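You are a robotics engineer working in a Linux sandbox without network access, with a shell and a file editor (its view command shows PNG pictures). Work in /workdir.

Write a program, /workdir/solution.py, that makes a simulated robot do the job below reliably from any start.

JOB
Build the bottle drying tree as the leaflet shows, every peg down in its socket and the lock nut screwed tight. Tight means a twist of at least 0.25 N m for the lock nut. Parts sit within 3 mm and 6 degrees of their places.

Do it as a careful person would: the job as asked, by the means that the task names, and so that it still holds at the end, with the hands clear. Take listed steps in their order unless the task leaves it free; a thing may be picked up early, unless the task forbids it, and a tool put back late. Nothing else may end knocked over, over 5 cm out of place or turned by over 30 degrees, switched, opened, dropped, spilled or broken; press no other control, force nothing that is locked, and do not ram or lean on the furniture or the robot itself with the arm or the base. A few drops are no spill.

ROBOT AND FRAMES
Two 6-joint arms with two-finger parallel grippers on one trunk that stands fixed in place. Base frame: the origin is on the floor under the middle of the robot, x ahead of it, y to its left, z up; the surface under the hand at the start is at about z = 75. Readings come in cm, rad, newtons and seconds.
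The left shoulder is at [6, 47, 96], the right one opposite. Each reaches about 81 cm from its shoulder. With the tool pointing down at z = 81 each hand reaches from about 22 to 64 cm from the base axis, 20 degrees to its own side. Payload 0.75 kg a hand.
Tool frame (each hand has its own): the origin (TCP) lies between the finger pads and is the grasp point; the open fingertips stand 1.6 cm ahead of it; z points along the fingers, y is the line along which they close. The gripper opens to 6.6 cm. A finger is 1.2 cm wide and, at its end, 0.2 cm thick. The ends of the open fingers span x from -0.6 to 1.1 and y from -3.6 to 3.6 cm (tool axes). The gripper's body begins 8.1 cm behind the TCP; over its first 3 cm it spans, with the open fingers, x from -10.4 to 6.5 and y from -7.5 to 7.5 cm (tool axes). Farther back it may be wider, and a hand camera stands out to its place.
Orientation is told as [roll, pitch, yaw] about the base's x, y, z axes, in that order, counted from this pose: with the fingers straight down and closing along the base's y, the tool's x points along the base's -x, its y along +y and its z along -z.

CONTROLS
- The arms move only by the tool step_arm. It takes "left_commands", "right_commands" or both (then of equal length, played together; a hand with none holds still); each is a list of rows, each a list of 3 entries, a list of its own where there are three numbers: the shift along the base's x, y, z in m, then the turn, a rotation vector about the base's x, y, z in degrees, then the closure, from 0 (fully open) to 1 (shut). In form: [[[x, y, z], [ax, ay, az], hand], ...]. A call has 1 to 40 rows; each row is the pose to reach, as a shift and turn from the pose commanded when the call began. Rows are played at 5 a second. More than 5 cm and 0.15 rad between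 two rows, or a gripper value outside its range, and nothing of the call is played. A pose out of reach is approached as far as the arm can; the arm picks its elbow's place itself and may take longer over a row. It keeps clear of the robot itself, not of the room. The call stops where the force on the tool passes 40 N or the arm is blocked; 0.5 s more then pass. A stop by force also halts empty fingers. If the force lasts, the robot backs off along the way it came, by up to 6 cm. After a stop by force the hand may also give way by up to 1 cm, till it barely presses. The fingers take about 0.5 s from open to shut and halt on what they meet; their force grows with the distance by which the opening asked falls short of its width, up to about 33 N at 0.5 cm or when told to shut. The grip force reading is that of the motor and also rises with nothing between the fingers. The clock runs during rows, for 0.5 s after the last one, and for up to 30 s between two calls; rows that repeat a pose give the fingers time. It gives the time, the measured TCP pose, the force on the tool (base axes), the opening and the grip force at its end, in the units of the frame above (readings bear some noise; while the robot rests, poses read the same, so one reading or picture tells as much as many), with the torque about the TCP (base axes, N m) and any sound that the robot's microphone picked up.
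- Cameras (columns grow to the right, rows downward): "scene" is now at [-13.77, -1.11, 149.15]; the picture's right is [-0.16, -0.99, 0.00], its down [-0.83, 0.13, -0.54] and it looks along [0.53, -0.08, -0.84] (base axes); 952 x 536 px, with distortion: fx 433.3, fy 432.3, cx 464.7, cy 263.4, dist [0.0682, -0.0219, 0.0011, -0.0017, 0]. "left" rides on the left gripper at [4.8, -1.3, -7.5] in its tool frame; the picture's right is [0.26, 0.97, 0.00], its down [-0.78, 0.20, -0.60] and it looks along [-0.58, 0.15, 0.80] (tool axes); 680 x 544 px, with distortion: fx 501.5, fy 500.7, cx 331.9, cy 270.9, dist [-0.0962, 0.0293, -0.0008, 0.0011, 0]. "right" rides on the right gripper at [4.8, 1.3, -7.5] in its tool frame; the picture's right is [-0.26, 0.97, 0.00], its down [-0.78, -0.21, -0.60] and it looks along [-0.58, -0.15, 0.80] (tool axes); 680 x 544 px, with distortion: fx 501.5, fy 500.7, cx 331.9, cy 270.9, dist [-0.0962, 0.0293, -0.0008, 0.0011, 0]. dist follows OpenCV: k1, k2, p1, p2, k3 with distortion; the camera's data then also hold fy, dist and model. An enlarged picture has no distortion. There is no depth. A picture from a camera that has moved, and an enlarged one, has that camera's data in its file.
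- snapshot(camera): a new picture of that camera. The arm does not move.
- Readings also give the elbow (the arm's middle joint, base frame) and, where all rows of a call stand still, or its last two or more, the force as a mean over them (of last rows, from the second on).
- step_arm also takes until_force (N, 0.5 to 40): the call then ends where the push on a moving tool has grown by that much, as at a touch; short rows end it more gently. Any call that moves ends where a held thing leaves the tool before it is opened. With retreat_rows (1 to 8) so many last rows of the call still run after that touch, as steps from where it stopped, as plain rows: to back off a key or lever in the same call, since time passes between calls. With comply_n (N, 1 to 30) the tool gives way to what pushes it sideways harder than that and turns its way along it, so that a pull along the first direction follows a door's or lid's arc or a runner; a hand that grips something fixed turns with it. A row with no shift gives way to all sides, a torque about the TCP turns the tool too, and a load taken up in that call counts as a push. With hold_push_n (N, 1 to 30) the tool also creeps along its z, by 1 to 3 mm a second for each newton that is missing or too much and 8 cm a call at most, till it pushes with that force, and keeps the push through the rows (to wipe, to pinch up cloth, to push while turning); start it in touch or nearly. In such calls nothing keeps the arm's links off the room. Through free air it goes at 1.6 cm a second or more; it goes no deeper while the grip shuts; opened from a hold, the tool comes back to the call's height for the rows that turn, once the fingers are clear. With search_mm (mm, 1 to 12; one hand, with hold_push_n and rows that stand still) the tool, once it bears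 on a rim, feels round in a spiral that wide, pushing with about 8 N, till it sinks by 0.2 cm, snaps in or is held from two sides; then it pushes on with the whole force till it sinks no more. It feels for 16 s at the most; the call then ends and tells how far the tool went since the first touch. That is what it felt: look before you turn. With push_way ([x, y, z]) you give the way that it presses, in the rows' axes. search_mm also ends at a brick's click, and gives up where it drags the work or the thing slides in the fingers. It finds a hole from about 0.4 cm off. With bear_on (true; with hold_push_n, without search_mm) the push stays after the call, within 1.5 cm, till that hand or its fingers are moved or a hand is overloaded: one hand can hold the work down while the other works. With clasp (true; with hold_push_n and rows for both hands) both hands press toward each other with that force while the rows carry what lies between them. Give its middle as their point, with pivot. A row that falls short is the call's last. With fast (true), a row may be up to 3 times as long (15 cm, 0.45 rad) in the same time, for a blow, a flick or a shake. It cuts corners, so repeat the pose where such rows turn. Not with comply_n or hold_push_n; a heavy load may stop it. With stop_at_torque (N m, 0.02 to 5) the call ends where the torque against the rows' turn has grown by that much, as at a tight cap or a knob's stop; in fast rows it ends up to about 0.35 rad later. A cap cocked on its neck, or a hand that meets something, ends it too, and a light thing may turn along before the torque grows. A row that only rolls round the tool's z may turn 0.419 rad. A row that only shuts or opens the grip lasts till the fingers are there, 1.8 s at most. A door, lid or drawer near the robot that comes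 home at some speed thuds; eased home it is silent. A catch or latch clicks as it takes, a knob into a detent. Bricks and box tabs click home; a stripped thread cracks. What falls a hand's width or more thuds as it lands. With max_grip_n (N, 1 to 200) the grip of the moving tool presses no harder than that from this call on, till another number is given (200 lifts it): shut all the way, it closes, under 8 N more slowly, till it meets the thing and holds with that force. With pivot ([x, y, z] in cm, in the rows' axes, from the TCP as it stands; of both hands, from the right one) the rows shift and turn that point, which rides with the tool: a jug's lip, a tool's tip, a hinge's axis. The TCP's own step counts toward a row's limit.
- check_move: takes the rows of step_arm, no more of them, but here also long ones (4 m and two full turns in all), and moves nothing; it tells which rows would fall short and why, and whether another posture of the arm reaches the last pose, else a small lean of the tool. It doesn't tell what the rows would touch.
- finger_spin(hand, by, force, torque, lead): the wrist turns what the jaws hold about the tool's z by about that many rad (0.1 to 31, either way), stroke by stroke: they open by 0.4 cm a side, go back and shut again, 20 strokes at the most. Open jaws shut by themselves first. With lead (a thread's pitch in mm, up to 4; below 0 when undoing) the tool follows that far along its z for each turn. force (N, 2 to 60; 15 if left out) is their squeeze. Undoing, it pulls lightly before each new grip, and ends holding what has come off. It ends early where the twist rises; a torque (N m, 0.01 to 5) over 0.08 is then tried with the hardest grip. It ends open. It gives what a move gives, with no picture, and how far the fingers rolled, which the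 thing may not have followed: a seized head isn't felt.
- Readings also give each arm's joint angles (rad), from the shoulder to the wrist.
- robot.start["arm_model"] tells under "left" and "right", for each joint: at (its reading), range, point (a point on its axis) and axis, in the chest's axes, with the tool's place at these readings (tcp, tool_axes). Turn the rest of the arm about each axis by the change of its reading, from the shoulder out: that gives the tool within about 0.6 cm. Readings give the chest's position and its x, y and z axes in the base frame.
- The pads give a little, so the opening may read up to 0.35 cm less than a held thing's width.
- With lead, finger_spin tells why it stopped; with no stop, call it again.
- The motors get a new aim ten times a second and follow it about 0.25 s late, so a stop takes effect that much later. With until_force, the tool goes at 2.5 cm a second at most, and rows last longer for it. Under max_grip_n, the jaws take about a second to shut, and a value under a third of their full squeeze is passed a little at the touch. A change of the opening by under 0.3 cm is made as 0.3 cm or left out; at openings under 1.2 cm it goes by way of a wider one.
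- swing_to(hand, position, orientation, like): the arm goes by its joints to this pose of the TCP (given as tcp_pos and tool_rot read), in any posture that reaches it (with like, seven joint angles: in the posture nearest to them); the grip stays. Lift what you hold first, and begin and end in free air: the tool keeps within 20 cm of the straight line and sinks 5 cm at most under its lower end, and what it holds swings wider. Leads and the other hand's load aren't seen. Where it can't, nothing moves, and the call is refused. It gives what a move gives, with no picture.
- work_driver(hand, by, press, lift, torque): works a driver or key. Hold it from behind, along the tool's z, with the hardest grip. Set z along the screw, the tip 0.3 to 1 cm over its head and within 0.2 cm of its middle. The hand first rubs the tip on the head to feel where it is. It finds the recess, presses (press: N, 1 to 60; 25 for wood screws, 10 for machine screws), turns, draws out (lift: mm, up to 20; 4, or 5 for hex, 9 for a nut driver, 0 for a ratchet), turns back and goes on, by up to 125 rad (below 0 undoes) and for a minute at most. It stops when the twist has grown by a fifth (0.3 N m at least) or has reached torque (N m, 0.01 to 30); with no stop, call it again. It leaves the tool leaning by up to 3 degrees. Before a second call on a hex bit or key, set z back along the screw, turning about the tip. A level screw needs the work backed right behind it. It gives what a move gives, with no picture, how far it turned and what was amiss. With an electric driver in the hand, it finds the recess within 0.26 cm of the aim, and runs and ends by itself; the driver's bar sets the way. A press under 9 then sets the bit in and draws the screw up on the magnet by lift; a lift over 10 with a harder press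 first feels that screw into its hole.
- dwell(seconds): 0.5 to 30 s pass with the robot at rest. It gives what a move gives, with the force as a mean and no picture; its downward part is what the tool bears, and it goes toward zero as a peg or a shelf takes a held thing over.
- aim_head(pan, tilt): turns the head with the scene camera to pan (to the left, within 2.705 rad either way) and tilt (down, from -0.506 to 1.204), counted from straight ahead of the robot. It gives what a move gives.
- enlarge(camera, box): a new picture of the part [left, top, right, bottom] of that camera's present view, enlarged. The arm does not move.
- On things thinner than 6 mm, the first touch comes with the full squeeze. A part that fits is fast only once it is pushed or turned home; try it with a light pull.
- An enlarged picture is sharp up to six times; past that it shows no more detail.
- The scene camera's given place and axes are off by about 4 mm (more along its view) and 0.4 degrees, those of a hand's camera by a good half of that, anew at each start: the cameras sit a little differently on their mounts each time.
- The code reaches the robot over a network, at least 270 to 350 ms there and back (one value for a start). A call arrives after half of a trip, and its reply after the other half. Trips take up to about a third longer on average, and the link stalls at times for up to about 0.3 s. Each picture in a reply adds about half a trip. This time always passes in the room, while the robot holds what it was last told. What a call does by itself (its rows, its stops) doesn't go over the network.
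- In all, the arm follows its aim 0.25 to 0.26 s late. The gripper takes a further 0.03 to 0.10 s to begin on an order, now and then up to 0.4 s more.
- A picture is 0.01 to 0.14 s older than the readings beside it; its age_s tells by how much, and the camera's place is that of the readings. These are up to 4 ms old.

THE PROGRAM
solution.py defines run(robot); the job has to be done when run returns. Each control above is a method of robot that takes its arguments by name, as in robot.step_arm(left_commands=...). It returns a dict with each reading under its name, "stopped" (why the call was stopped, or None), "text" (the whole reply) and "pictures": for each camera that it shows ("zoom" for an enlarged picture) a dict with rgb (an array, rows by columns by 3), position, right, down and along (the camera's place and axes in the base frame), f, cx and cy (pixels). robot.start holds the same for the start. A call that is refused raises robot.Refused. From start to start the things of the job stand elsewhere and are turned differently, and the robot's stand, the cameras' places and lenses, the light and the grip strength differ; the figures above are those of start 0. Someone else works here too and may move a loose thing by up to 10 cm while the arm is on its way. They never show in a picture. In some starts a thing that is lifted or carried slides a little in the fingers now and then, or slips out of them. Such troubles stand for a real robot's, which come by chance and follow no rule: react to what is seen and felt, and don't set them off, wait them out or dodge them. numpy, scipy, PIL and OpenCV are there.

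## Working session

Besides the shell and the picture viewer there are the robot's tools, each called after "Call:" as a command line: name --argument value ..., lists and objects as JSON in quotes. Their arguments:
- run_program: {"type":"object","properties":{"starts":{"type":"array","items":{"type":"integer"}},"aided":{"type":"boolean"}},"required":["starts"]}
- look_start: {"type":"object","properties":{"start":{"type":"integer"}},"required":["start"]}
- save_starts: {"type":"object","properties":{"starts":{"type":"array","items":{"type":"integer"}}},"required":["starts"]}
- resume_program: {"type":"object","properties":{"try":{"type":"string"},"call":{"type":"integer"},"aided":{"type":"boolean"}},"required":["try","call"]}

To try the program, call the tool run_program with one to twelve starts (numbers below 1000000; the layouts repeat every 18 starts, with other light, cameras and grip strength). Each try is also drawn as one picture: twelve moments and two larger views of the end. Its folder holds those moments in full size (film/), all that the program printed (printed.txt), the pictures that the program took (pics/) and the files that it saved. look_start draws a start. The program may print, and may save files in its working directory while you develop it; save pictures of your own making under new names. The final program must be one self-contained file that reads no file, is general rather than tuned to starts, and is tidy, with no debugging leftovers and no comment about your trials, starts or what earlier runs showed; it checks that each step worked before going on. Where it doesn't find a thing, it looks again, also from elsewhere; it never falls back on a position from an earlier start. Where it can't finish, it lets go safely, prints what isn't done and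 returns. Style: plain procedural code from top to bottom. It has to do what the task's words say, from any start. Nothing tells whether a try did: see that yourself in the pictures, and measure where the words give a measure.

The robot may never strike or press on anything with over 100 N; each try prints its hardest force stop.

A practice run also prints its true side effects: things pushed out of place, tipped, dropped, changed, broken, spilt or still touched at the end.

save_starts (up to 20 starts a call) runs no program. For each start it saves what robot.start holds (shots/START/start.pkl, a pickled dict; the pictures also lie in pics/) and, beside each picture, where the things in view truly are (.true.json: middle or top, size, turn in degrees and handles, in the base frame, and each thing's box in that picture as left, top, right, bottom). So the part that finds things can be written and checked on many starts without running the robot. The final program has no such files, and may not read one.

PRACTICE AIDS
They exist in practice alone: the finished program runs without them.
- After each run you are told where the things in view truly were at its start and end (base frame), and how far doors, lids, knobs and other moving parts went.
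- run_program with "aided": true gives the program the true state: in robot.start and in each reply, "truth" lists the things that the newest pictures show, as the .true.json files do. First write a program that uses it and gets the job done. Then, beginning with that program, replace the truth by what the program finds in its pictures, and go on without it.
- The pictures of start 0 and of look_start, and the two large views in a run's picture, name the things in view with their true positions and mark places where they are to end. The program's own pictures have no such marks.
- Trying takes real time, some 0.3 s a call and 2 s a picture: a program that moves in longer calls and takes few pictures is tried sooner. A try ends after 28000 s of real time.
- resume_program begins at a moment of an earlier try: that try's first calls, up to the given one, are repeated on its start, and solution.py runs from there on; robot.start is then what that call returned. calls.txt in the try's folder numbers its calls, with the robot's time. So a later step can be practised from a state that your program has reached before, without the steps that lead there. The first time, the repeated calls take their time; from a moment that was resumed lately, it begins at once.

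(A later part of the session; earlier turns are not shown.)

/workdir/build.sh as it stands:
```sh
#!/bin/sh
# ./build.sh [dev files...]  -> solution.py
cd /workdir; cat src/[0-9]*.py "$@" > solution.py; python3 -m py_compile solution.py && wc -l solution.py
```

```bash
cd /workdir; cat src/50_handling.py src/60_pegs.py
```

```text
# ---------------------------------------------------------------- taking and letting go

WIDTH = {"ring": 3.7, "red": 4.0, "green": 4.0, "long": 1.2, "short": 1.2, "nut": 4.5, "base": 0.95}
FULL_GRIP = 200


def grip_at(height, azimuth, tilt):
    """The tool's pose in a part's frame, with the pads on the part's axis."""
    return frame(height * Z, tool_axes(azimuth, tilt)) @ frame(-PAD)


def grip_of(job, arm, part):
    return inv(pose_of(job, part)) @ pose_of(job, arm)


def origin_in_tool(job, arm, part):
    return inv(grip_of(job, arm, part))[:3, 3]


def grips(arm, part):
    return abs(arm["width"] + 0.15 - WIDTH[part["kind"]]) < 0.45


def height_over(job, part, mouth):
    return place(inv(mouth), pose_of(job, part)[:3, 3])[2]


def jostle(job, thing, shift=0.2, turn=2.0):
    """Allows for the thing, or what it rides on, having been shifted and turned a little on the board."""
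    while thing["parent"] is not job["board"]:
        thing = thing["parent"]
    loosen(job, thing, doubt([shift, shift, 0.01], [0.05, 0.05, turn]))


def is_single(job, thing):
    """Whether the thing is a part that rests by itself on the board."""
    return is_part(thing) and thing["parent"] is job["board"] and thing is not job["base"]


def seek(job, arm, thing):
    """Gives up the belief in a thing's place; a single part is looked for with the hand's camera."""
    single = is_single(job, thing)
    if single:
        watch(job, arm, pose_of(job, thing)[:3, 3], 28, 0)
    mislay(job, thing)
    if single:
        find_at_patches(job, [look(job, arm["hand"])], [thing], 0.6)


def approach(job, arm, thing, grip, opening, cameras):
    """Looks at the thing from close by and brings the open fingers round it."""
    set_grip(job, arm, opening)
    travel(job, arm, pose_of(job, thing) @ grip @ frame(-5.5 * Z))
    jostle(job, thing)
    seen = observe(job, cameras, [thing], sure=0.55)
    if not seen:
        jostle(job, thing, 0.5, 4)
        loosen(job, thing, doubt(0.4, 5) * is_single(job, thing))
        seen = observe(job, cameras, [thing], sure=0.65 if is_single(job, thing) else 0.55)
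    if not seen:
        seek(job, arm, thing)
        raise Trouble(f"the {NAME[thing['kind']]} is not where it was")
    for back, within in ((2.5, 0.2), (0, 0.12)):
        goal = pose_of(job, thing) @ grip @ frame(-back * Z)
        go(job, arm, goal)
        settle(job, arm, goal, within, PAD, 3)


def shut_on(job, arm, part):
    """Shuts the fingers, which centre the part between them; it then rides on the hand."""
    set_grip(job, arm, 0)
    check(grips(arm, part), f"the fingers have missed the {NAME[part['kind']]}")
    pads, tool = grip_of(job, arm, part) @ frame(PAD), pose_of(job, arm)
    axis, point = pads[2, :3], place(inv(pads), pads[2, 3] * Z)
    centring = frame(point * [1, 0, 1], turn_onto(axis, axis * [1, 0, 1])) @ frame(-point)
    attach(job, part, arm, tool @ frame(PAD) @ centring @ inv(pads), doubt([0.15, 0.04, 0.15], [1.5, 3, 1.5], pads))
    loosen(job, part, doubt(0, [0, 0, 4]))


def choose(job, kind, plans, opening):
    """Of plans (rating, arm, part, grip), the best one to which the arm has a clear way."""
    for rating, arm, part, grip in sorted(plans, key=lambda plan: -plan[0]):
        room, goal = surroundings(job, arm, [other_arm(job, arm)]), pose_of(job, part) @ grip @ frame(-5.5 * Z)
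        if rating > -20 and clear_way(room, pose_of(job, arm), goal, opening):
            return arm, part, grip, opening
    raise Trouble(f"no {NAME[kind]} is found within reach")


def pick(job, arm, part, grip, opening):
    approach(job, arm, part, grip, opening, [arm["hand"]])
    part["haunts"] = [haunt(job, part["parent"], pose_of(job, part))]
    shut_on(job, arm, part)
    part["taken at"] = pose_of(job, arm)
    go(job, arm, frame(3.5 * Z) @ part["taken at"], free=False)
    check(grips(arm, part), f"the {NAME[part['kind']]} has slipped out of the fingers")


def put_back(job, arm):
    """Sets a held part down where it was taken."""
    part = held_by(job, arm)
    travel(job, arm, frame(3.5 * Z) @ part["taken at"])
    go(job, arm, frame(0.1 * Z) @ part["taken at"], 0.3, free=False)
    set_grip(job, arm, min(WIDTH[part["kind"]] + 2, OPENING))
    set_lost(job, part, True)
    go(job, arm, pose_of(job, arm) @ frame(-5 * Z))


def look_at_held(job, arm, part, cameras=("left", "right")):
    """Finds how the part sits in the fingers, in which it may have slid."""
    check(grips(arm, part), f"the {NAME[part['kind']]} has slipped out of the fingers")
    for slack in (1, 5):
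        loosen(job, part, slack ** 2 * doubt([0.1, 0.02, 0.1], [0.5, 2, 0.5], grip_of(job, arm, part) @ frame(PAD)))
        if observe(job, cameras, [part], pose_of(job, part)[:3, 3]):
            return
    raise Trouble(f"the {NAME[part['kind']]} is not seen at its place")


def hover(job, arm, part, pose):
    goal = pose @ grip_of(job, arm, part)
    go(job, arm, goal, 0.4)
    settle(job, arm, goal, 0.1, origin_in_tool(job, arm, part), 3)


def press(job, arm, part, poses, forces):
    """Leads the held part through poses, pressing it down with these forces."""
    grip = grip_of(job, arm, part)
    bear(job, arm, [pose @ grip for pose in poses], -np.outer(forces, Z), origin_in_tool(job, arm, part))


# ---------------------------------------------------------------- rings and hubs

GRIP_HEIGHT = {"ring": 1.4, "red": 3.7, "green": 3.7}
THICKNESS = {"ring": SIZE["ring_h"], "red": SIZE["hub_h"], "green": SIZE["hub_h"]}


def stack_top(job):
    return SIZE["collar_h"] + sum(THICKNESS.get(thing["kind"], 0) for thing in job["all"] if thing["placed"])


def on_post(job, height, yaw=0.0):
    return pose_of(job, job["base"]) @ frame(height * Z, rot(Z * yaw))


def way_down(job, room, kind, grip):
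    """The best of a part's four turns on the post: a rating, the turn, and how low the hand can guide the part."""
    ways, toward = [], heading(on_post(job, 0)[:3, 3] - shoulder(room["hand"]))
    for yaw in np.arange(4) * 90 * DEG:
        low, rating = SIZE["stud_h"] + 1.2, 0.0
        for height in np.linspace(low, stack_top(job) + 0.15, 14):
            tool = on_post(job, height, yaw) @ grip
            reach = ease(room["hand"], tool)
            if reach < 0.02 or clearance(room, tool, WIDTH[kind] + 1.2) < 0.45:
                break
            low, rating = height, min(rating, -2 * np.exp(-reach / 0.12))
        fall, askew = low - stack_top(job), abs(wrap(heading(tool[:3, 2]) - toward))
        ways.append((rating - 0.2 * fall - 0.5 * max(0, fall - 4) - askew - 20 * (low > SIZE["post_h"] - 2), yaw, low))
    return max(ways)


def crowding(job, room, part, tools):
    """By how much the open hand comes too near to the tree, or to the other single parts, which tip easily."""
    balls = [moved(thing["shape"], pose_of(job, thing))["balls"] + [0, 0, 0, 1.5 * thing["placed"] + 0.85 * is_single(job, thing)]
             for thing in job["things"] if is_part(thing) and thing is not part]
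    return max(0, 0.25 - min(clearance(dict(room, balls=np.vstack(balls)), tool, OPENING) for tool in tools))


def plan_sleeve(job, arm, kind):
    """Chooses a part of the kind and the grip on it."""
    room, plans = surroundings(job, arm), []
    azimuths = np.arange(45 if kind == "red" else 0, 360, 10 if kind == "ring" else 90)
    for azimuth, tilt in itertools.product(azimuths * DEG, np.arange(25, 61, 5) * DEG):
        grip, down = grip_at(GRIP_HEIGHT[kind], azimuth, tilt), None
        for part in job["things"]:
            if part["kind"] == kind and not part["placed"]:
                tools = [pose_of(job, part) @ grip @ frame(-back * Z) for back in (0, 2.5, 5.5)]
                rating = min(merit(room, tool, OPENING) for tool in tools)
                if rating > -10:
                    down = down or way_down(job, room, kind, grip)
                    rating += down[0] - abs(tilt - 0.7) - 5 * crowding(job, room, part, tools)
                    plans.append((rating, arm, part, grip))
    return choose(job, kind, plans, OPENING)


def show_ring(job, arm, ring):
    """Holds the ring so that the head's camera looks through its square hole, to learn its turn in the fingers."""
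    room, grip, eye, goals = surroundings(job, arm), grip_of(job, arm, ring), job["overview"]["pose"][:3, 3], []
    hole = place(inv(grip), square(SIZE["hole"], SIZE["ring_h"]))
    for x, y, yaw, aside in itertools.product((30, 36), (-26, -18), np.arange(0, 360, 15) * DEG, (0.35, 0.45, 0.55)):
        point = np.array([x, y, BOARD_TOP + 19])
        tool = frame(point, turn_onto(Z, unit(eye - point) * (1 - aside) + Z * aside) @ rot(Z * yaw)) @ grip
        if not hidden(hole, place(inv(tool), eye), gripper_body(arm["hand"], WIDTH["ring"])[1][2:]).any():
            wrist = backward(arm["hand"], tool)[3:]
            goals.append((merit(room, tool, WIDTH["ring"], 3) - 0.3 * (abs(wrist[0]) + abs(wrist[2])) - aside, len(goals), tool))
    if goals and max(goals)[0] > -10:
        travel(job, arm, max(goals)[2])
        look_at_held(job, arm, ring, ["right", "scene"])


def slip_on(job, arm, part, yaw):
    """Presses the part over the post's bevel, in a light grip in which it can shift to fit; tells whether it is on."""
    crown = on_post(job, SIZE["post_h"], yaw)
    hover(job, arm, part, frame(0.7 * Z) @ crown)
    press(job, arm, part, [frame(height * Z) @ crown for height in (0.3, 0.1, 0)], (0, 0, 2))
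    set_grip(job, arm, 0, max_grip_n=7)
    press(job, arm, part, [crown] * 8, range(3, 11))
    set_grip(job, arm, 0, max_grip_n=FULL_GRIP)
    height = height_over(job, part, crown)
    if height < -0.4:
        press(job, arm, part, [frame((height - depth) * Z) @ crown for depth in (0, 0.3, 0.6, 0.9)], [5] * 4)
    return height_over(job, part, crown) < min(height - 0.5, -0.9)


def put_sleeve(job, kind):
    arm, base = job["arms"]["right"], job["base"]
    watch(job, other_arm(job, arm), on_post(job, SIZE["stud_h"])[:3, 3])
    if held_by(job, arm) is None:
        pick(job, *plan_sleeve(job, arm, kind))
    part = held_by(job, arm)
    if kind == "ring":
        show_ring(job, arm, part)
    rating, yaw, low = way_down(job, surroundings(job, arm), kind, grip_of(job, arm, part))
    part["haunts"].append(haunt(job, base, on_post(job, stack_top(job), yaw), True))
    for _ in range(2 if rating > -20 else 0):
        travel(job, arm, on_post(job, SIZE["stud_h"] + 1.2, yaw) @ grip_of(job, arm, part))
        watch(job, other_arm(job, arm), on_post(job, SIZE["stud_h"])[:3, 3])
        jostle(job, base, 0.1, 1)
        look_at_held(job, arm, part)
        if slip_on(job, arm, part, yaw):
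            return lower_sleeve(job, arm, part, yaw, low)
        go(job, arm, on_post(job, SIZE["stud_h"] + 1.2, yaw) @ grip_of(job, arm, part), free=False)
    put_back(job, arm)
    raise Trouble(f"the {NAME[kind]} does not go over the post")


def lower_sleeve(job, arm, part, yaw, low):
    """Guides the part down the post as far as the hand can go, lets go and looks whether it is on the stack."""
    try:
        if low < height_over(job, part, on_post(job, 0)):
            go(job, arm, on_post(job, low, yaw) @ grip_of(job, arm, part), free=False)
    finally:
        set_grip(job, arm, WIDTH[part["kind"]] + 1.2)
        part["haunts"].append(haunt(job, job["base"], on_post(job, height_over(job, part, on_post(job, 0)), yaw)))
        attach(job, part, job["base"], on_post(job, stack_top(job), yaw), doubt([0.03, 0.03, 0.1], [0.3, 0.3, 1.5]))
        go(job, arm, pose_of(job, arm) @ frame(-6 * Z))
        watch(job, arm, pose_of(job, part)[:3, 3])
        jostle(job, part, 0.3, 3)
        part["placed"] = observe(job, ["right", "left", "scene"], [part], pose_of(job, part)[:3, 3], 12)
        set_lost(job, part, not part["placed"])
    check(part["placed"], f"the {NAME[part['kind']]} is not down on the stack")


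# ---------------------------------------------------------------- turning the base
# The base is too heavy for the grip on its stud to turn it at rest, but turns easily while it is swayed.

STUD_OPENING, STUD_GRIP = 2.6, 21.95
SWAY, SWAY_TURN, SWAY_PUSH, SWAY_LIFT, SWAY_DRIFT = 1.25, 11 * DEG, 4, 6, 0.6
WORKPLACE = np.array([47, -9, BOARD_TOP])


def top_hub(job):
    hubs = [thing for thing in job["all"] if thing["placed"] and thing["kind"] in ("red", "green")]
    return max(hubs, key=lambda hub: pose_of(job, hub)[2, 3])


def turned(job, yaw):
    """The motion of all that turns with the base."""
    return on_post(job, 0, yaw) @ inv(on_post(job, 0))


def plan_turn(job, arm, turn):
    """As much of the turn as the hand can make at a go, and its pose on the stud; None if that is little."""
    tree, plans = [other_arm(job, arm), *group_of(job, job["base"])], []
    among_pegs = surroundings(job, arm, [thing for thing in tree if thing.get("kind") not in PEG_LENGTH])
    beside, foot = surroundings(job, arm, tree), on_post(job, 0)[:3, 3]
    for part in np.sign(turn) * np.arange(min(abs(turn), 110 * DEG), 14 * DEG, -10 * DEG):
        for tilt, aside in itertools.product(np.arange(25, 61, 5) * DEG, np.arange(-20, 21, 10) * DEG):
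            azimuth = heading(foot - shoulder(arm["hand"])) + aside - part / 2
            tool = frame(foot) @ grip_at(STUD_GRIP + 0.9 * np.cos(tilt) + 0.6 * np.sin(tilt), azimuth, tilt)
            stages = [(among_pegs, 0), (among_pegs, part / 3), (beside, part / 2 - aside), (beside, part)]
            rating = min(merit(room, turned(job, yaw) @ tool @ frame(-back * Z), STUD_OPENING, 0.4, 53.5)
                         for room, yaw in stages for back in (0, 5.5))
            plans.append((rating - 0.5 * abs(tilt - 0.8) - 0.5 * abs(aside), len(plans), part, tool))
        if max(plans)[0] > -1.2:
            return max(plans)[2:]
    return max(plans)[2:] if plans and max(plans)[0] > -10 else None


def plan_shift(job, arm):
    """A short shift toward where both arms reach the base well, keeping it on the board and off the other things."""
    room = surroundings(job, arm, [other_arm(job, arm), job["board"], *group_of(job, job["base"])])
    shifts = np.vstack([circle(0 * Z, Z, radius, 16) for radius in (0, 0.8, 1.6, 2.4)])
    feet = on_post(job, 0)[:3, 3] + shifts
    gaps = np.min(cdist(feet, room["balls"][:, :3]) - room["balls"][:, 3], axis=1) - SIZE["tray_r"]
    overhang = SIZE["tray_r"] - board_margin(job, feet)
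    return shifts[np.argmin(np.linalg.norm(feet - WORKPLACE, axis=1) + 3 * (2.5 - gaps).clip(0) + 3 * (overhang + 0.5).clip(0))]


def swing_round(job, arm, turn, shift):
    """Swings the hand round the stud, bearing some of the base's weight and swaying it from side to side."""
    phases = np.arange(10 * round(abs(turn) / SWAY_TURN) + 11) * np.pi / 5
    swell = np.clip(np.minimum(phases, phases[-1] - phases) / np.pi, 0, 1)
    shares = np.cumsum(np.cos(phases - 0.3) ** 2 * (swell > 0.9))
    side, tool = unit(np.cross(Z, on_post(job, 0)[:3, 3] - shoulder(arm["hand"]))), pose_of(job, arm)
    poses = [frame(sway * side + share * (shift - SWAY_DRIFT * side)) @ turned(job, share * turn) @ tool
             for sway, share in zip(SWAY * swell * np.sin(phases), shares / shares[-1])]
    bear(job, arm, poses, swell[:, None] * (np.outer(SWAY_PUSH * np.sign(np.cos(phases)), side) + SWAY_LIFT * Z), PAD)


def find_turn(job, start, turn):
    """Looks by how much of the angle the base has turned from about this pose."""
    base, view = job["base"], look(job, "left")
    yaws = np.linspace(0, turn, int(abs(turn) / (7 * DEG)) + 2)
    ways = [(start @ spin(Z * yaw), doubt([0.7, 0.7, 0.02], [0.1, 0.1, 3])) for yaw in yaws]
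    fix(job, [view], base, job["board"], *best_of(job, view, base, job["board"], ways)[1:])
    check(observe(job, ["right", "scene"], [base, top_hub(job)], on_post(job, 10)[:3, 3], 16), "the base is not seen after its turn")


def turn_base(job, arm, turn, tool):
    base = job["base"]
    watch(job, other_arm(job, arm), on_post(job, stack_top(job) - 2)[:3, 3], 36)
    approach(job, arm, base, inv(on_post(job, 0)) @ tool, STUD_OPENING, ["right", "left"])
    try:
        set_grip(job, arm, 0)
        check(grips(arm, base), "the fingers have missed the stud")
        before = place(pose_of(job, arm), PAD)
        swing_round(job, arm, turn, plan_shift(job, arm))
        shift = (place(pose_of(job, arm), PAD) - before) * [1, 1, 0]
    finally:
        set_grip(job, arm, STUD_OPENING)
        go(job, arm, pose_of(job, arm) @ frame(-5.5 * Z), free=False)
    find_turn(job, frame(shift) @ on_post(job, 0), turn)


# ---------------------------------------------------------------- pegs

PEG_DEPTH, PEG_DROOP, PEG_OPENING, PEG_ASIDE = 2.3, 2.3 * DEG, 3.0, 33 * DEG


def in_socket(job, hub, index, height, yaw=0.0):
    """A peg's pose with its end this far out of the socket's mouth."""
    return pose_of(job, hub) @ socket_pose(hub["kind"], index) @ frame(height * Z, rot(Z * yaw))


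def seated(job, hub, index, yaw):
    """A peg's pose once it is let go at the bottom of its socket."""
    return in_socket(job, hub, index, -PEG_DEPTH) @ spin(Y * PEG_DROOP) @ spin(Z * yaw)


def bearing(job, hub, index):
    """By how much a socket faces past the left shoulder, anticlockwise."""
    ahead = heading(in_socket(job, hub, index, 0)[:3, 2]) - heading(shoulder("left") - on_post(job, 0)[:3, 3])
    return (ahead + PEG_ASIDE) % (2 * np.pi) - PEG_ASIDE


def present_socket(job, hub):
    """Turns the base clockwise till a free socket faces the left arm; gives that socket."""
    arm, filled = job["arms"]["right"], [peg["socket"] for peg in job["all"] if peg["parent"] is hub and peg["placed"]]
    for _ in range(8):
        ahead, index = min((bearing(job, hub, index), index) for index in range(4) if index not in filled)
        plan = plan_turn(job, arm, -1.25 * ahead) if ahead > PEG_ASIDE else None
        if plan is None:
            return index
        turn_base(job, arm, *plan)
    raise Trouble("the base does not turn")


def way_in(job, room, hub, index, grip):
    """The best turn of a peg in this grip about its own axis for going into the socket: a rating and the turn."""
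    ways = []
    for yaw in np.arange(0, 360, 15) * DEG:
        tools = [in_socket(job, hub, index, height, yaw) @ grip for height in (-PEG_DEPTH, 2.5)]
        ways.append((min(merit(room, tool, PEG_OPENING) for tool in tools) - 0.5 * abs(tools[0][2, 1]), yaw))
    return max(ways)


def peg_grips(job, arm, peg):
    """Grips on a peg's top, each with its rating and tilt: from above, or with the fingertips if the peg lies."""
    pose, height = pose_of(job, peg), PEG_LENGTH[peg["kind"]] - 1.2
    if is_single(job, peg):
        return [(5 - 5 * back - tilt, tilt, grip_at(height - 0.5, heading(-pose[2]), tilt) @ frame(-back * Z))
                for tilt in np.arange(40, 76, 5) * DEG for back in np.arange(0.3, 1, 0.1)]
    ahead = heading(pose[:3, 3] - shoulder(arm["hand"])) - heading(pose[:3, 0])
    return [(-3 * tilt - 0.3 * abs(turn), tilt, grip_at(height, ahead + turn, tilt))
            for tilt in np.arange(0, 31, 5) * DEG for turn in np.arange(-40, 41, 20) * DEG]


def plan_peg(job, arm, kind, hub, index):
    """Chooses a peg and the grip on it; one that has fallen comes first."""
    room, plans = surroundings(job, arm, [other_arm(job, arm)]), []
    entry = functools.cache(lambda tilt: way_in(job, room, hub, index, grip_at(PEG_LENGTH[kind] - 1.2, 0, tilt))[0])
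    for peg in job["things"]:
        if peg["kind"] == kind and not peg["placed"]:
            for rating, tilt, grip in peg_grips(job, arm, peg):
                tools = [pose_of(job, peg) @ grip @ frame(-back * Z) for back in (0, 5.5)]
                access = min(merit(room, tool, PEG_OPENING, 0.05 if is_single(job, peg) else 0.25) for tool in tools)
                if min(access, entry(tilt)) > -20:
                    plans.append((rating + access + entry(tilt), arm, peg, grip))
    return choose(job, kind, plans, PEG_OPENING)


def put_peg(job, kind):
    arm, hub = job["arms"]["left"], top_hub(job)
    index = present_socket(job, hub)
    watch(job, other_arm(job, arm), in_socket(job, hub, index, 2)[:3, 3], 30)
    if held_by(job, arm) is None:
        pick(job, *plan_peg(job, arm, kind, hub, index))
    peg = held_by(job, arm)
    peg["socket"], yaw = index, way_in(job, surroundings(job, arm, [other_arm(job, arm)]), hub, index, grip_of(job, arm, peg))[1]
    travel(job, arm, in_socket(job, hub, index, 2.0, yaw) @ grip_of(job, arm, peg))
    watch(job, other_arm(job, arm), in_socket(job, hub, index, 2)[:3, 3], 30)
    for _ in range(3):
        for height in (1.0, 0.4):
            look_at_held(job, arm, peg)
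            hover(job, arm, peg, in_socket(job, hub, index, height, yaw))
        go(job, arm, in_socket(job, hub, index, -1.2, yaw) @ grip_of(job, arm, peg), 0.35, free=False)
        jostle(job, hub, 0.1, 1)
        look_at_held(job, arm, peg)
        end = place(inv(in_socket(job, hub, index, 0)), pose_of(job, peg)[:3, 3])
        if norm(end[:2]) < 0.6 and end[2] < -0.65:
            return seat_peg(job, arm, peg, hub, yaw)
        go(job, arm, in_socket(job, hub, index, 2.0, yaw) @ grip_of(job, arm, peg), free=False)
        jostle(job, hub, 0.3, 3)
    raise Trouble("the peg does not go into its socket")


def seat_peg(job, arm, peg, hub, yaw):
    """Pushes the peg to the bottom of its socket, lets go and looks whether it is down."""
    index, grip = peg["socket"], grip_of(job, arm, peg)
    peg["haunts"].append(haunt(job, hub, seated(job, hub, index, yaw), True))
    for attempt in range(3):
        if attempt:
            approach(job, arm, peg, grip, PEG_OPENING, ["left", "right"])
            shut_on(job, arm, peg)
        go(job, arm, in_socket(job, hub, index, -PEG_DEPTH - 0.15 - 0.4 * attempt, yaw) @ grip_of(job, arm, peg), 0.25, free=False)
        set_grip(job, arm, PEG_OPENING)
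        attach(job, peg, hub, seated(job, hub, index, yaw), doubt([0.03, 0.03, 0.5], [1.2, 1.2, 0.01]))
        go(job, arm, pose_of(job, arm) @ frame(-4 * Z))
        jostle(job, hub)
        if not observe(job, ["left", "right"], [peg]):
            set_lost(job, peg, True)
            raise Trouble("the peg is not seen in its socket")
        if height_over(job, peg, in_socket(job, hub, index, -PEG_DEPTH)) < 0.25:
            peg["placed"] = True
            return
    raise Trouble("the peg does not go down in its socket")
```

```bash
cd /workdir; cat src/70_nut.py src/80_run.py; cat w/lying.py; cat w/e16.py
```

```text
# ---------------------------------------------------------------- the lock nut
# The hand swings round the stud, so that its fingers turn the nut about the stud's axis.

NUT_GRIP, NUT_OPENING, NUT_TWIST = 2.35, 5.7, 0.25


def nut_tool(job, height, azimuth, tilt):
    """The tool's pose on the nut at this height on the stud; the azimuth counts from the robot's x."""
    return frame(on_post(job, height)[:3, 3]) @ grip_at(NUT_GRIP, azimuth, tilt)


def stroke_range(job, room, height, tilt):
    """The azimuths between which the hand can swing round the stud, first the one from which it tightens."""
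    ends = [heading(on_post(job, 0)[:3, 3] - shoulder(room["hand"]))] * 2
    for side, step in enumerate((5 * DEG, -5 * DEG)):
        for _ in range(12):
            tool = nut_tool(job, height, ends[side] + step, tilt)
            reach = min(ease(room["hand"], pose) for pose in (tool, frame(2 * Z) @ tool, tool @ frame(-5 * Z)))
            if reach < 0.1 or clearance(room, tool, NUT_OPENING) < 0.4:
                break
            ends[side] += step
    return ends


def plan_nut(job, nut):
    """Chooses the arm and the grip with which the nut is set on the stud and given its first turn."""
    plans = []
    for arm, tilt in itertools.product(job["arms"].values(), np.arange(10, 61, 5) * DEG):
        room, pose = surroundings(job, arm), pose_of(job, nut)
        first, last = stroke_range(job, room, SIZE["stud_h"] - 0.3, tilt)
        for azimuth in np.arange(0, 360, 15) * DEG:
            grip = grip_at(NUT_GRIP, azimuth, tilt)
            tools = [pose @ grip @ frame(-back * Z) for back in (0, 5.5)]
            rating = min(merit(room, tool, OPENING) for tool in tools)
            if rating > -10 and first - last > 0.5:
                rating += 2 * (first - last) - abs(tilt - 0.7) - 5 * crowding(job, room, nut, tools)
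                plans.append((rating, arm, nut, grip))
    return choose(job, "nut", plans, OPENING)


def nut_height(job):
    return height_over(job, job["nut"], on_post(job, 0))


def on_stud(job, nut, depth):
    """Whether the nut sits square on the stud, and at least that far down from its tip."""
    pose = inv(on_post(job, SIZE["stud_h"])) @ pose_of(job, nut)
    return norm(pose[:2, 3]) < 0.2 and pose[2, 3] < -depth and angle(pose[:3, 2], Z) < 5 * DEG


def put_nut(job):
    nut, tip = job["nut"], SIZE["stud_h"]
    check(not nut["lost"], "the lock nut is not found")
    if "hand" not in nut["parent"]:
        rest(job)
        pick(job, *plan_nut(job, nut))
    arm = nut["parent"]
    grip = grip_of(job, arm, nut)
    first, last = stroke_range(job, surroundings(job, arm), tip - 0.3, angle(grip[:3, 2], -Z))
    yaw = first - heading(-grip[:3, 0]) - heading(on_post(job, 0)[:3, 0])
    nut["haunts"].append(haunt(job, job["base"], on_post(job, tip - 0.25), True))
    for _ in range(3):
        travel(job, arm, on_post(job, tip + 1.5, yaw) @ grip_of(job, arm, nut))
        watch(job, other_arm(job, arm), on_post(job, tip)[:3, 3], 30)
        for height in (0.5, 0.3):
            look_at_held(job, arm, nut)
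            hover(job, arm, nut, on_post(job, tip + height, yaw))
        press(job, arm, nut, [on_post(job, tip, yaw)] * 6, range(1, 7))
        yaws = np.linspace(yaw, yaw - first + last, 26)
        press(job, arm, nut, [on_post(job, tip - 0.1, turn) for turn in yaws], [4] * len(yaws))
        jostle(job, job["base"])
        look_at_held(job, arm, nut)
        if on_stud(job, nut, 0.12):
            height = nut_height(job)
            press(job, arm, nut, [on_post(job, height, yaws[-1])] * 2, [0, 0])
            set_grip(job, arm, NUT_OPENING)
            attach(job, nut, job["base"], on_post(job, height), doubt([0.05, 0.05, 0.2], [2, 2, 0.1]))
            nut["placed"] = True
            return go(job, arm, pose_of(job, arm) @ frame(-5 * Z))
        go(job, arm, on_post(job, tip + 1.5, yaws[-1]) @ grip_of(job, arm, nut), free=False)
    raise Trouble("the lock nut does not take on its thread")


def plan_strokes(job):
    """The arm, the tilt and the azimuths of the longest stroke that can be made on the nut all the way down."""
    plans = []
    for arm, tilt in itertools.product(job["arms"].values(), np.arange(10, 66, 5) * DEG):
        room = surroundings(job, arm, [job["nut"]])
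        firsts, lasts = zip(*[stroke_range(job, room, height, tilt) for height in (stack_top(job), SIZE["stud_h"])])
        first, last = min(firsts), max(lasts)
        plans.append((first - last - 0.5 * abs(tilt - 0.7), len(plans), arm, tilt, np.linspace(first, last, 33)))
    check(max(plans)[0] > 0, "the lock nut is out of reach")
    return max(plans)[2:]


def begin_stroke(job, arm, tilt, azimuths):
    """Swings the open fingers back, looks at the nut and sets them round it; gives the stroke's poses."""
    nut, now = job["nut"], heading(pose_of(job, arm)[:3, 2])
    back = np.linspace(now, azimuths[0], int(abs(azimuths[0] - now) / (8 * DEG)) + 2)
    glide(job, arm, [backward(arm["hand"], nut_tool(job, nut_height(job), azimuth, tilt)) for azimuth in back])
    loosen(job, nut, doubt([0.02, 0.02, 0.1], [0.5, 0.5, 0.1]))
    jostle(job, nut, 0.2, 4)
    check(observe(job, ["left", "right"], [nut]) and on_stud(job, nut, 0.1), "the lock nut is not seen on the stud")
    poses = [nut_tool(job, nut_height(job), azimuth, tilt) for azimuth in azimuths]
    settle(job, arm, poses[0], 0.15, PAD, 2)
    return poses[1:]


def grip_nut(job, arm):
    set_grip(job, arm, 0)
    check(grips(arm, job["nut"]), "the fingers have missed the lock nut")


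def twists_along(job, arm, poses):
    """Follows the poses a few at a time, and yields the twist that is read after each few."""
    for few in np.array_split(poses, 8):
        bear(job, arm, few, 0 * Z, PAD)
        yield job["reply"][arm["hand"] + "_moment"][2]


def run_nut_down(job, arm, tilt, azimuths):
    """Turns the nut in whole strokes till it is almost on the stack; gives the poses of the next stroke."""
    for _ in range(45):
        poses = begin_stroke(job, arm, tilt, azimuths)
        if nut_height(job) < stack_top(job) + 0.17:
            return poses
        grip_nut(job, arm)
        bear(job, arm, poses, -2 * Z * (nut_height(job) > SIZE["stud_h"] - 0.45), PAD)
        set_grip(job, arm, NUT_OPENING)
    raise Trouble("the lock nut does not go down")


def tighten_nut(job):
    """Screws the nut down till the twist has stayed well above the arm's own friction for a while."""
    rest(job)
    arm, tilt, azimuths = plan_strokes(job)
    watch(job, other_arm(job, arm), on_post(job, SIZE["stud_h"])[:3, 3], 32)
    set_grip(job, arm, NUT_OPENING)
    travel(job, arm, nut_tool(job, nut_height(job), azimuths[0], tilt) @ frame(-4 * Z))
    go(job, arm, nut_tool(job, nut_height(job), azimuths[0], tilt))
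    frictions = list(twists_along(job, arm, run_nut_down(job, arm, tilt, azimuths)))
    twists = [0.0] * 8
    for _ in range(8):
        poses = begin_stroke(job, arm, tilt, azimuths)
        grip_nut(job, arm)
        for twist, friction in zip(twists_along(job, arm, poses), frictions):
            twists.append(twist - friction)
            job["tight"] = np.mean(twists[-3:]) > 1.4 * NUT_TWIST or np.mean(twists[-8:]) > NUT_TWIST
            if job["tight"]:
                break
        set_grip(job, arm, NUT_OPENING)
        if job["tight"]:
            return go(job, arm, pose_of(job, arm) @ frame(-7 * Z))
    raise Trouble("the lock nut does not get tight")


# ---------------------------------------------------------------- the whole job

ORDER = ["ring", "red", *["long"] * 4, "ring", "green", *["long"] * 4, "ring", "red", *["short"] * 4, "nut"]


def progress(job):
    return sum(thing["placed"] for thing in job["all"])


def free_hands(job):
    """Opens each hand that holds no loose part."""
    for arm in job["arms"].values():
        part = held_by(job, arm)
        if part is not None and not grips(arm, part):
            set_lost(job, part, True)
        if arm["closure"] == 1:
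            width = 0 if held_by(job, arm) is not None else min(arm["width"] + 1.4, OPENING)
            set_grip(job, arm, width, max_grip_n=FULL_GRIP)


def regain(job):
    """Clears the view and finds all things that stand on the board anew."""
    free_hands(job)
    rest(job)
    for thing in job["things"]:
        if thing["parent"] is job["board"] and is_needed(job, thing):
            mislay(job, thing)
    hunt(job)


def next_step(job, after_trouble):
    if job["board"]["lost"]:
        survey(job)
    elif after_trouble:
        regain(job)
    check(not job["base"]["lost"], "the base is not found")
    for arm in job["arms"].values():
        if not arm["calibrated"]:
            calibrate(job, arm)
    if missing(job) and progress(job) == 0 and not after_trouble:
        hunt(job)
    kind = ORDER[progress(job)] if progress(job) < len(ORDER) else None
    if kind in THICKNESS:
        put_sleeve(job, kind)
    elif kind in PEG_LENGTH:
        put_peg(job, kind)
    elif kind == "nut":
        put_nut(job)
    else:
        tighten_nut(job)


def leave(job):
    """Sets down what is held and takes the hands away."""
    free_hands(job)
    for arm in job["arms"].values():
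        if held_by(job, arm) is not None:
            put_back(job, arm)
    rest(job)


def run(robot):
    job, troubles, after_trouble = new_job(robot), [], False
    while not job["tight"] and troubles.count(progress(job)) < 5:
        try:
            next_step(job, after_trouble)
            after_trouble = False
        except (Trouble, robot.Refused) as trouble:
            print(f"Step {progress(job) + 1}: {trouble}.")
            troubles.append(progress(job))
            after_trouble = True
    try:
        leave(job)
    except (Trouble, robot.Refused) as trouble:
        print(f"The hands are not clear: {trouble}.")
    left_out = [NAME[kind] for kind in ORDER[progress(job):]]
    if left_out:
        print("Not fitted: " + ", ".join(left_out) + ".")
    print("The tree is built and its lock nut is tight." if job["tight"] else "The lock nut is not tight.")
exec(open('w/dev.py').read())
import re
def cases():
    for s in range(54,66):
        L=open(f'runs/029_start{s}/log.txt').read().split('\n')
        for i,l in enumerate(L):
            if 'DROP long' in l or 'DROP short' in l:
                j=next(k for k in range(i,len(L)) if 'PLAN_PEG' in L[k]); n=int(next(re.search(r' fit (\d+)',x)[1] for x in L[j:] if ' fit ' in x))
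                yield s,l.split()[4] if l.split()[3]=='DROP' else l.split()[3],n
if __name__=='__main__':
  for s,kind,n in cases():
    job=loadfit(f'029_start{s}',n)[0]; arm=job['arms']['left']; hub=top_hub(job)
    filled=[p['socket'] for p in job['all'] if p['parent'] is hub and p['placed']]
    index=min((bearing(job,hub,i),i) for i in range(4) if i not in filled)[1]
    room=surroundings(job,arm,[other_arm(job,arm)])
    for peg in job['things']:
        if peg['kind']==kind and is_single(job,peg):
            P=pose_of(job,peg); G=peg_grips(job,arm,peg); o=[]
            for T in sorted(set(g[1] for g in G))[::2]:
                ts=[[P@g[2]@frame(-b*Z) for b in (0,5.5)] for g in G if g[1]==T]
                o.append('%d: e%.2f c%.2f in%.1f'%(T/DEG+.5,min(ease('left',t) for t in ts[-1]),max(min(clearance(room,t,3) for t in tt) for tt in ts),way_in(job,room,hub,index,grip_at(PEG_LENGTH[kind]-1.2,0,T))[0]))
            print(s,kind,place(P,PEG_LENGTH[kind]/2*Z).round(1),P[:3,2].round(2),'board %.2f'%room['board'][2,3],' | '.join(o))

ORDER=['ring','red','long','short']; tighten_nut=lambda job: job.update(tight=True)
K=START%6
DROPS={0:{'long':.0,'short':.5},1:{'long':.3,'short':.7},2:{'long':.5,'short':.0},3:{'long':.7,'short':.35},4:{'long':1.,'ring':.6},5:{'long':.4,'red':.4}}[K]
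_glide=glide
def glide(job,arm,path,*a,**k):
    import sys
    part=held_by(job,arm)
    if part is not None and part['kind'] in DROPS and sys._getframe(1).f_code.co_name=='travel':
        n=int(DROPS.pop(part['kind'])*len(path))
        if n: _glide(job,arm,path[:n],*a,**k)
        log('DROP',part['kind'],pose_of(job,part)[:3,3]); set_grip(job,arm,arm['width']+1.2); set_grip(job,arm,arm['width']); set_grip(job,arm,0)
        path=path[n:] or path[-1:]
    return _glide(job,arm,path,*a,**k)
_next2=next_step
def next_step(job,after):
    if job['reply']['time_s']>800: print('CAP'); job['tight']=True; return
    return _next2(job,after)
```

```bash
cd /workdir; export OMP_NUM_THREADS=1; ./build.sh w/debug.py; time python w/lying.py; cat w/debug.py
```

```text
2143 solution.py
54 short [41.9 11.7 76.8] [0.07 1.   0.02] board 76.28 40: e0.49 c-1.39 in-0.4 | 50: e0.43 c-1.52 in-0.5 | 60: e0.40 c-1.52 in-0.6 | 70: e0.45 c-1.39 in-1.2
55 long [ 61.5 -19.5  76.7] [-0.02  1.    0.01] board 76.10 40: e-1.43 c-1.71 in-0.4 | 50: e-1.59 c-1.70 in-0.4 | 60: e-1.80 c-1.79 in-0.5 | 70: e-2.04 c-1.75 in-0.6
55 short [39.8  6.6 76.7] [-0.5   0.87 -0.01] board 76.15 40: e-0.47 c-1.80 in-0.3 | 50: e-0.08 c0.14 in-0.5 | 60: e-0.07 c0.23 in-0.6 | 70: e0.15 c0.32 in-1.2
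57 long [34.8  7.2 76.6] [-0.57  0.82  0.  ] board 76.08 40: e-0.88 c-0.49 in-0.3 | 50: e-0.85 c0.13 in-0.4 | 60: e-0.23 c0.21 in-0.5 | 70: e-0.14 c0.31 in-1.1
57 short [44.4 13.6 76.7] [-1.   -0.06 -0.01] board 76.11 40: e0.49 c-1.42 in-0.3 | 50: e0.37 c-1.46 in-0.4 | 60: e0.33 c-1.45 in-1.2 | 70: e0.39 c-1.45 in-1.6
58 long [60.8  9.4 76.7] [-0.01  1.    0.  ] board 76.09 40: e0.02 c-1.62 in-0.3 | 50: e0.03 c-1.94 in-0.4 | 60: e-0.00 c-1.75 in-0.5 | 70: e-0.29 c-1.80 in-0.7
60 short [58.7 10.3 76.7] [-0.89  0.46  0.02] board 76.17 40: e-0.11 c-1.97 in-0.3 | 50: e-0.05 c-1.46 in-0.5 | 60: e0.10 c-0.68 in-0.7 | 70: e0.00 c0.06 in-1.2
61 long [ 61.2 -16.3  77.2] [ 0.01  1.   -0.01] board 76.20 40: e-1.23 c-1.78 in-0.3 | 50: e-1.38 c-1.72 in-0.4 | 60: e-1.57 c-1.84 in-0.4 | 70: e-1.79 c-1.62 in-0.6
61 short [36.6  9.9 76.9] [-0.58  0.82  0.02] board 76.18 40: e-0.76 c-0.01 in-0.3 | 50: e-0.61 c0.39 in-0.4 | 60: e-0.17 c0.48 in-0.6 | 70: e-0.04 c0.57 in-1.2
62 long [49.6 17.1 76.7] [-0.45  0.89 -0.01] board 76.29 40: e0.29 c-2.67 in-0.2 | 50: e0.17 c-2.01 in-0.3 | 60: e0.14 c-0.92 in-0.5 | 70: e0.27 c-1.19 in-0.6
63 long [36.3 19.7 76.9] [-0.63  0.78 -0.03] board 76.11 40: e-0.61 c-0.89 in-0.4 | 50: e-0.55 c0.23 in-0.4 | 60: e-0.25 c0.31 in-0.5 | 70: e-0.12 c0.40 in-0.7
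63 short [36.4 12.1 76.6] [0.67 0.74 0.03] board 76.11 40: e0.34 c-2.45 in-0.4 | 50: e0.42 c-2.47 in-0.5 | 60: e0.48 c-1.47 in-0.6 | 70: e0.52 c-0.12 in-1.0
64 long [34.7  4.8 76.9] [-0.95 -0.3  -0.03] board 76.17 40: e0.28 c-15.87 in-0.3 | 50: e0.35 c-13.12 in-0.4 | 60: e0.40 c-10.37 in-0.4 | 70: e0.44 c-7.70 in-0.5
65 long [65.  11.1 77.2] [-0.04  1.    0.01] board 76.10 40: e-0.22 c-1.17 in-0.3 | 50: e-0.34 c-1.92 in-0.3 | 60: e-0.45 c-1.89 in-0.5 | 70: e-0.59 c-1.29 in-0.7


# ======== development only
import pickle, time, os
np.set_printoptions(precision=2,suppress=True,linewidth=200)
LOG=open('log.txt','w'); T0=time.time(); DBG={'n':0,'job':None}
def log(*a):
    j=DBG['job']; print('[%5.0f %5.0f]'%(j['reply']['time_s'] if j else 0,time.time()-T0),*a,file=LOG,flush=True)
_new_job=new_job
def new_job(robot):
    DBG['job']=_new_job(robot); return DBG['job']
def lean(job):
    return {k:v for k,v in job.items() if k not in('robot','overview','reply')}
_look=look; _fit=fit; _observe=observe
def fit(job,views,groups,start=None):
    k={'start':start}
    if not DBG.get('obs'): return _fit(job,views,groups,**k)
    DBG['n']+=start is None; n=DBG['n']; things=[t for g in groups for t in g]
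    if start is None: dump('f%03d.pkl'%n,job,views,groups)
    before=[pose_of(job,t) for t in things]; cam=[v['pose'] for v in views]
    r=_fit(job,views,groups,**k); m=job['mean']; job['mean']=r['mean']; follow(job,views); o=[]
    for t,b in zip(things,before):
        if t['seen']>150:
            d=twist_to(b,pose_of(job,t)); o.append('%s %.2f/%d'%(t['kind'],t['match'],t['seen'])+(' d%.2f,%.1f'%(norm(d[:3]),norm(d[3:])/DEG) if norm(d[:3])>.1 or norm(d[3:])>.02 else ''))
    log('fit',n,'surprise %.1f'%r['surprise'],'cam',' '.join('%.2f,%.2f'%(norm(twist_to(c,v['pose'])[:3]),norm(twist_to(c,v['pose'])[3:])/DEG) for c,v in zip(cam,views)),'|',' '.join(o))
    job['mean']=m; follow(job,views)
    return r
def observe(job,*a,**k):
    DBG['obs']=1
    try: r=_observe(job,*a,**k)
    finally: DBG['obs']=0
    if not r: log('  REJECTED')
    return r
_take_in=take_in
def take_in(job,reply):
    t=reply.get('text','')
    if reply.get('stopped') or 'sound' in t.lower() or 'heard' in t.lower(): log('  REPLY',reply.get('stopped'),[l for l in t.split('\n') if not l.startswith(('left_','right_','chest','head','time'))])
    return _take_in(job,reply)
_play=play; MOT=open('motion.txt','w')
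def play(job,arm,aims,**k):
    try: return _play(job,arm,aims,**k)
    finally:
        h=arm['hand']; r=job['reply']
        print(r['time_s'],SIDE[h],int(bool(r['stopped']) or bool(k)),*np.round(np.r_[arm['aim'],arm['read'],arm['ways'],r[h+'_force'],r[h+'_moment'],joint_error(job,arm)],5),file=MOT,flush=True)
def status(job,arm,goal=None,tag=''):
    h=arm['hand']; r=job['reply']; p=pose_of(job,arm)
    log(tag,h,'tcp',p[:3,3],'' if goal is None else 'miss %s %s'%(twist_to(goal,p)[:3],twist_to(goal,p)[3:]/DEG),'F',r[h+'_force'],'M',r[h+'_moment'],'w',arm['width'],'lead',np.round((arm['aim']-arm['read'])*1000).astype(int),''.join('+' if w>0 else '-' for w in arm['ways']))
def traced(name):
    f=globals()[name]
    def g(job,*a,**k):
        r=f(job,*a,**k); arm=next((x for x in a if isinstance(x,dict) and 'hand' in x),None); goal=next((x for x in a if isinstance(x,np.ndarray) and x.shape==(4,4)),None)
        if arm is not None: status(job,arm,goal,name+('' if r is None else ' %s'%np.round(r,2)))
        return r
    globals()[name]=g
for _n in ('travel','go','settle','set_grip'): traced(_n)
class Counted:
    def __init__(s,robot,n=0): s.r=robot; s.n=n; s.start=robot.start; s.Refused=robot.Refused
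    def __getattr__(s,name):
        f=getattr(s.r,name)
        def g(**k):
            s.n+=1; return f(**k)
        return g
_new_job2=new_job
def new_job(robot): return _new_job2(Counted(robot))
START=int(os.getcwd().split('start')[-1].split('_')[0]) if 'start' in os.getcwd() else 0
def wrapf(name,after):
    f=globals()[name]
    def g(job,*a,**k):
        t=time.process_time(); r=f(job,*a,**k); log(name.upper(),after(job,r,*a,**k),'cpu %.1f'%(time.process_time()-t)); return r
    globals()[name]=g
def _g(job,part,grip): P=pose_of(job,part); return '%s %s az %.0f tilt %.0f'%(part['kind'],P[:3,3],heading(-(P@grip)[:3,0])/DEG,angle(grip[:3,2],-Z)/DEG)
def _b(job): P=pose_of(job,job['base']); return 'base %s %.1f'%(P[:3,3],heading(P[:3,0])/DEG)
def _rel(job,part,M=None): P=inv(pose_of(job,job['base']) if M is None else M)@pose_of(job,part); return str(np.r_[P[:3,3],np.array([*P[:2,2],wrap(heading(P[:3,0]),np.pi/2)])/DEG])
wrapf('plan_sleeve',lambda job,r,arm,kind:_g(job,*r[1:3])+' down %s'%np.array(way_down(job,surroundings(job,arm),kind,r[2])))
wrapf('plan_peg',lambda job,r,*a:_g(job,*r[1:3])+' pads %s'%(r[2]@frame(PAD))[:3,3])
wrapf('plan_nut',lambda job,r,*a:r[0]['hand']+' '+_g(job,*r[1:3]))
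wrapf('plan_turn',lambda job,r,arm,turn:'%.0f '%(turn/DEG)+('none' if r is None else '%.0f tilt %.0f'%(r[0]/DEG,angle(r[1][:3,2],-Z)/DEG)))
wrapf('plan_strokes',lambda job,r:'%s tilt %.0f'%(r[0]['hand'],r[1]/DEG))
_tb=turn_base
def turn_base(job,arm,turn,tool):
    a=on_post(job,0)
    _tb(job,arm,turn,tool); d=twist_to(a,on_post(job,0)); log('TURNED','level %.0f'%stack_top(job),'tilt %.0f'%(angle(tool[:3,2],-Z)/DEG),'stretch %.1f'%max(norm(to_wrist('right',turned(job,y)@tool)) for y in (0,turn)),'asked %.0f got %.0f eff %.2f'%(turn/DEG,d[5]/DEG,d[5]/turn),'shift',DBG['shift'][:2],'moved',d[:2],_b(job))
_ps=plan_shift
def plan_shift(job,arm): DBG['shift']=_ps(job,arm); return DBG['shift']
_ta=twists_along
def twists_along(job,arm,poses):
    for t in _ta(job,arm,poses):
        log('TWIST %.2f'%t,'w',arm['width'],'az %.0f'%(heading(pose_of(job,arm)[:3,2])/DEG)); yield t
wrapf('present_socket',lambda job,r,hub:'%.0f'%(bearing(job,hub,r)/DEG))
wrapf('look_at_held',lambda job,r,arm,part,*a:'%s %.2f pads %s rel %s'%(part['kind'],part['match'],np.r_[(grip_of(job,arm,part)@frame(PAD))[:3,3],heading(-grip_of(job,arm,part)[:3,0])/DEG,angle(grip_of(job,arm,part)[:3,2],-Z)/DEG],_rel(job,part)))
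wrapf('press',lambda job,r,arm,part,*a:_rel(job,part)+' F %s'%job['reply'][arm['hand']+'_force'])
wrapf('slip_on',lambda job,r,*a:r)
wrapf('lower_sleeve',lambda job,r,arm,part,yaw,low:'%s %.2f low %.1f %s %s'%(part['kind'],part['match'],low,_rel(job,part),_b(job)))
wrapf('seat_peg',lambda job,r,arm,peg,hub,yaw:'%.2f %s %s'%(peg['match'],_rel(job,peg,in_socket(job,hub,peg['socket'],0)),_b(job)))
wrapf('begin_stroke',lambda job,r,arm,tilt,az:'h %.2f %.0f..%.0f %s'%(nut_height(job),az[0]/DEG,az[-1]/DEG,_b(job)))
wrapf('bear',lambda job,r,arm,poses,*a,**k:'miss %s M %s w %s'%(twist_to(poses[-1],pose_of(job,arm))*[1,1,1,57.3,57.3,57.3],job['reply'][arm['hand']+'_moment'],arm['width']))
wrapf('hunt',lambda job,r,*a:'missing %s | '%[t['kind'] for t in missing(job)]+' '.join('%s %.2f %s'%(t['kind'],t.get('match',0),np.round(pose_of(job,t)[:2,3],1)) for t in job['things'] if t['parent'] is job['board']))
_find_lost=find_lost
def dump(name,job,views,groups):
    shapes=[t.pop('shape') for t in job['all']]; d=lean(job); d['overview']={k:v for k,v in job['overview'].items() if k in('camera','focal','centre','dist','pose')}
    V=[{k:(cv2.imencode('.png',v)[1] if k=='rgb' else v) for k,v in w.items() if k in('camera','rgb','focal','centre','dist','screens','pose')} for w in views]
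    pickle.dump((d,V,groups),open(name,'wb'))
    for t,s in zip(job['all'],shapes): t['shape']=s
def find_lost(job,views,enough):
    DBG['n']+=1; dump('f%03d.pkl'%DBG['n'],job,views,[]); r=_find_lost(job,views,enough); log('find_lost',DBG['n'],[t['kind'] for t in missing(job)])
_next=next_step
def next_step(job,after):
    log('STEP',progress(job)+1,after)
    if job['reply']['time_s']>3300: print('CAP'); job['tight']=True; return
    try: return _next(job,after)
    except Exception as e: log('TROUBLE',repr(e)); raise
real	0m1.603s
user	0m1.446s
sys	0m0.106s
```

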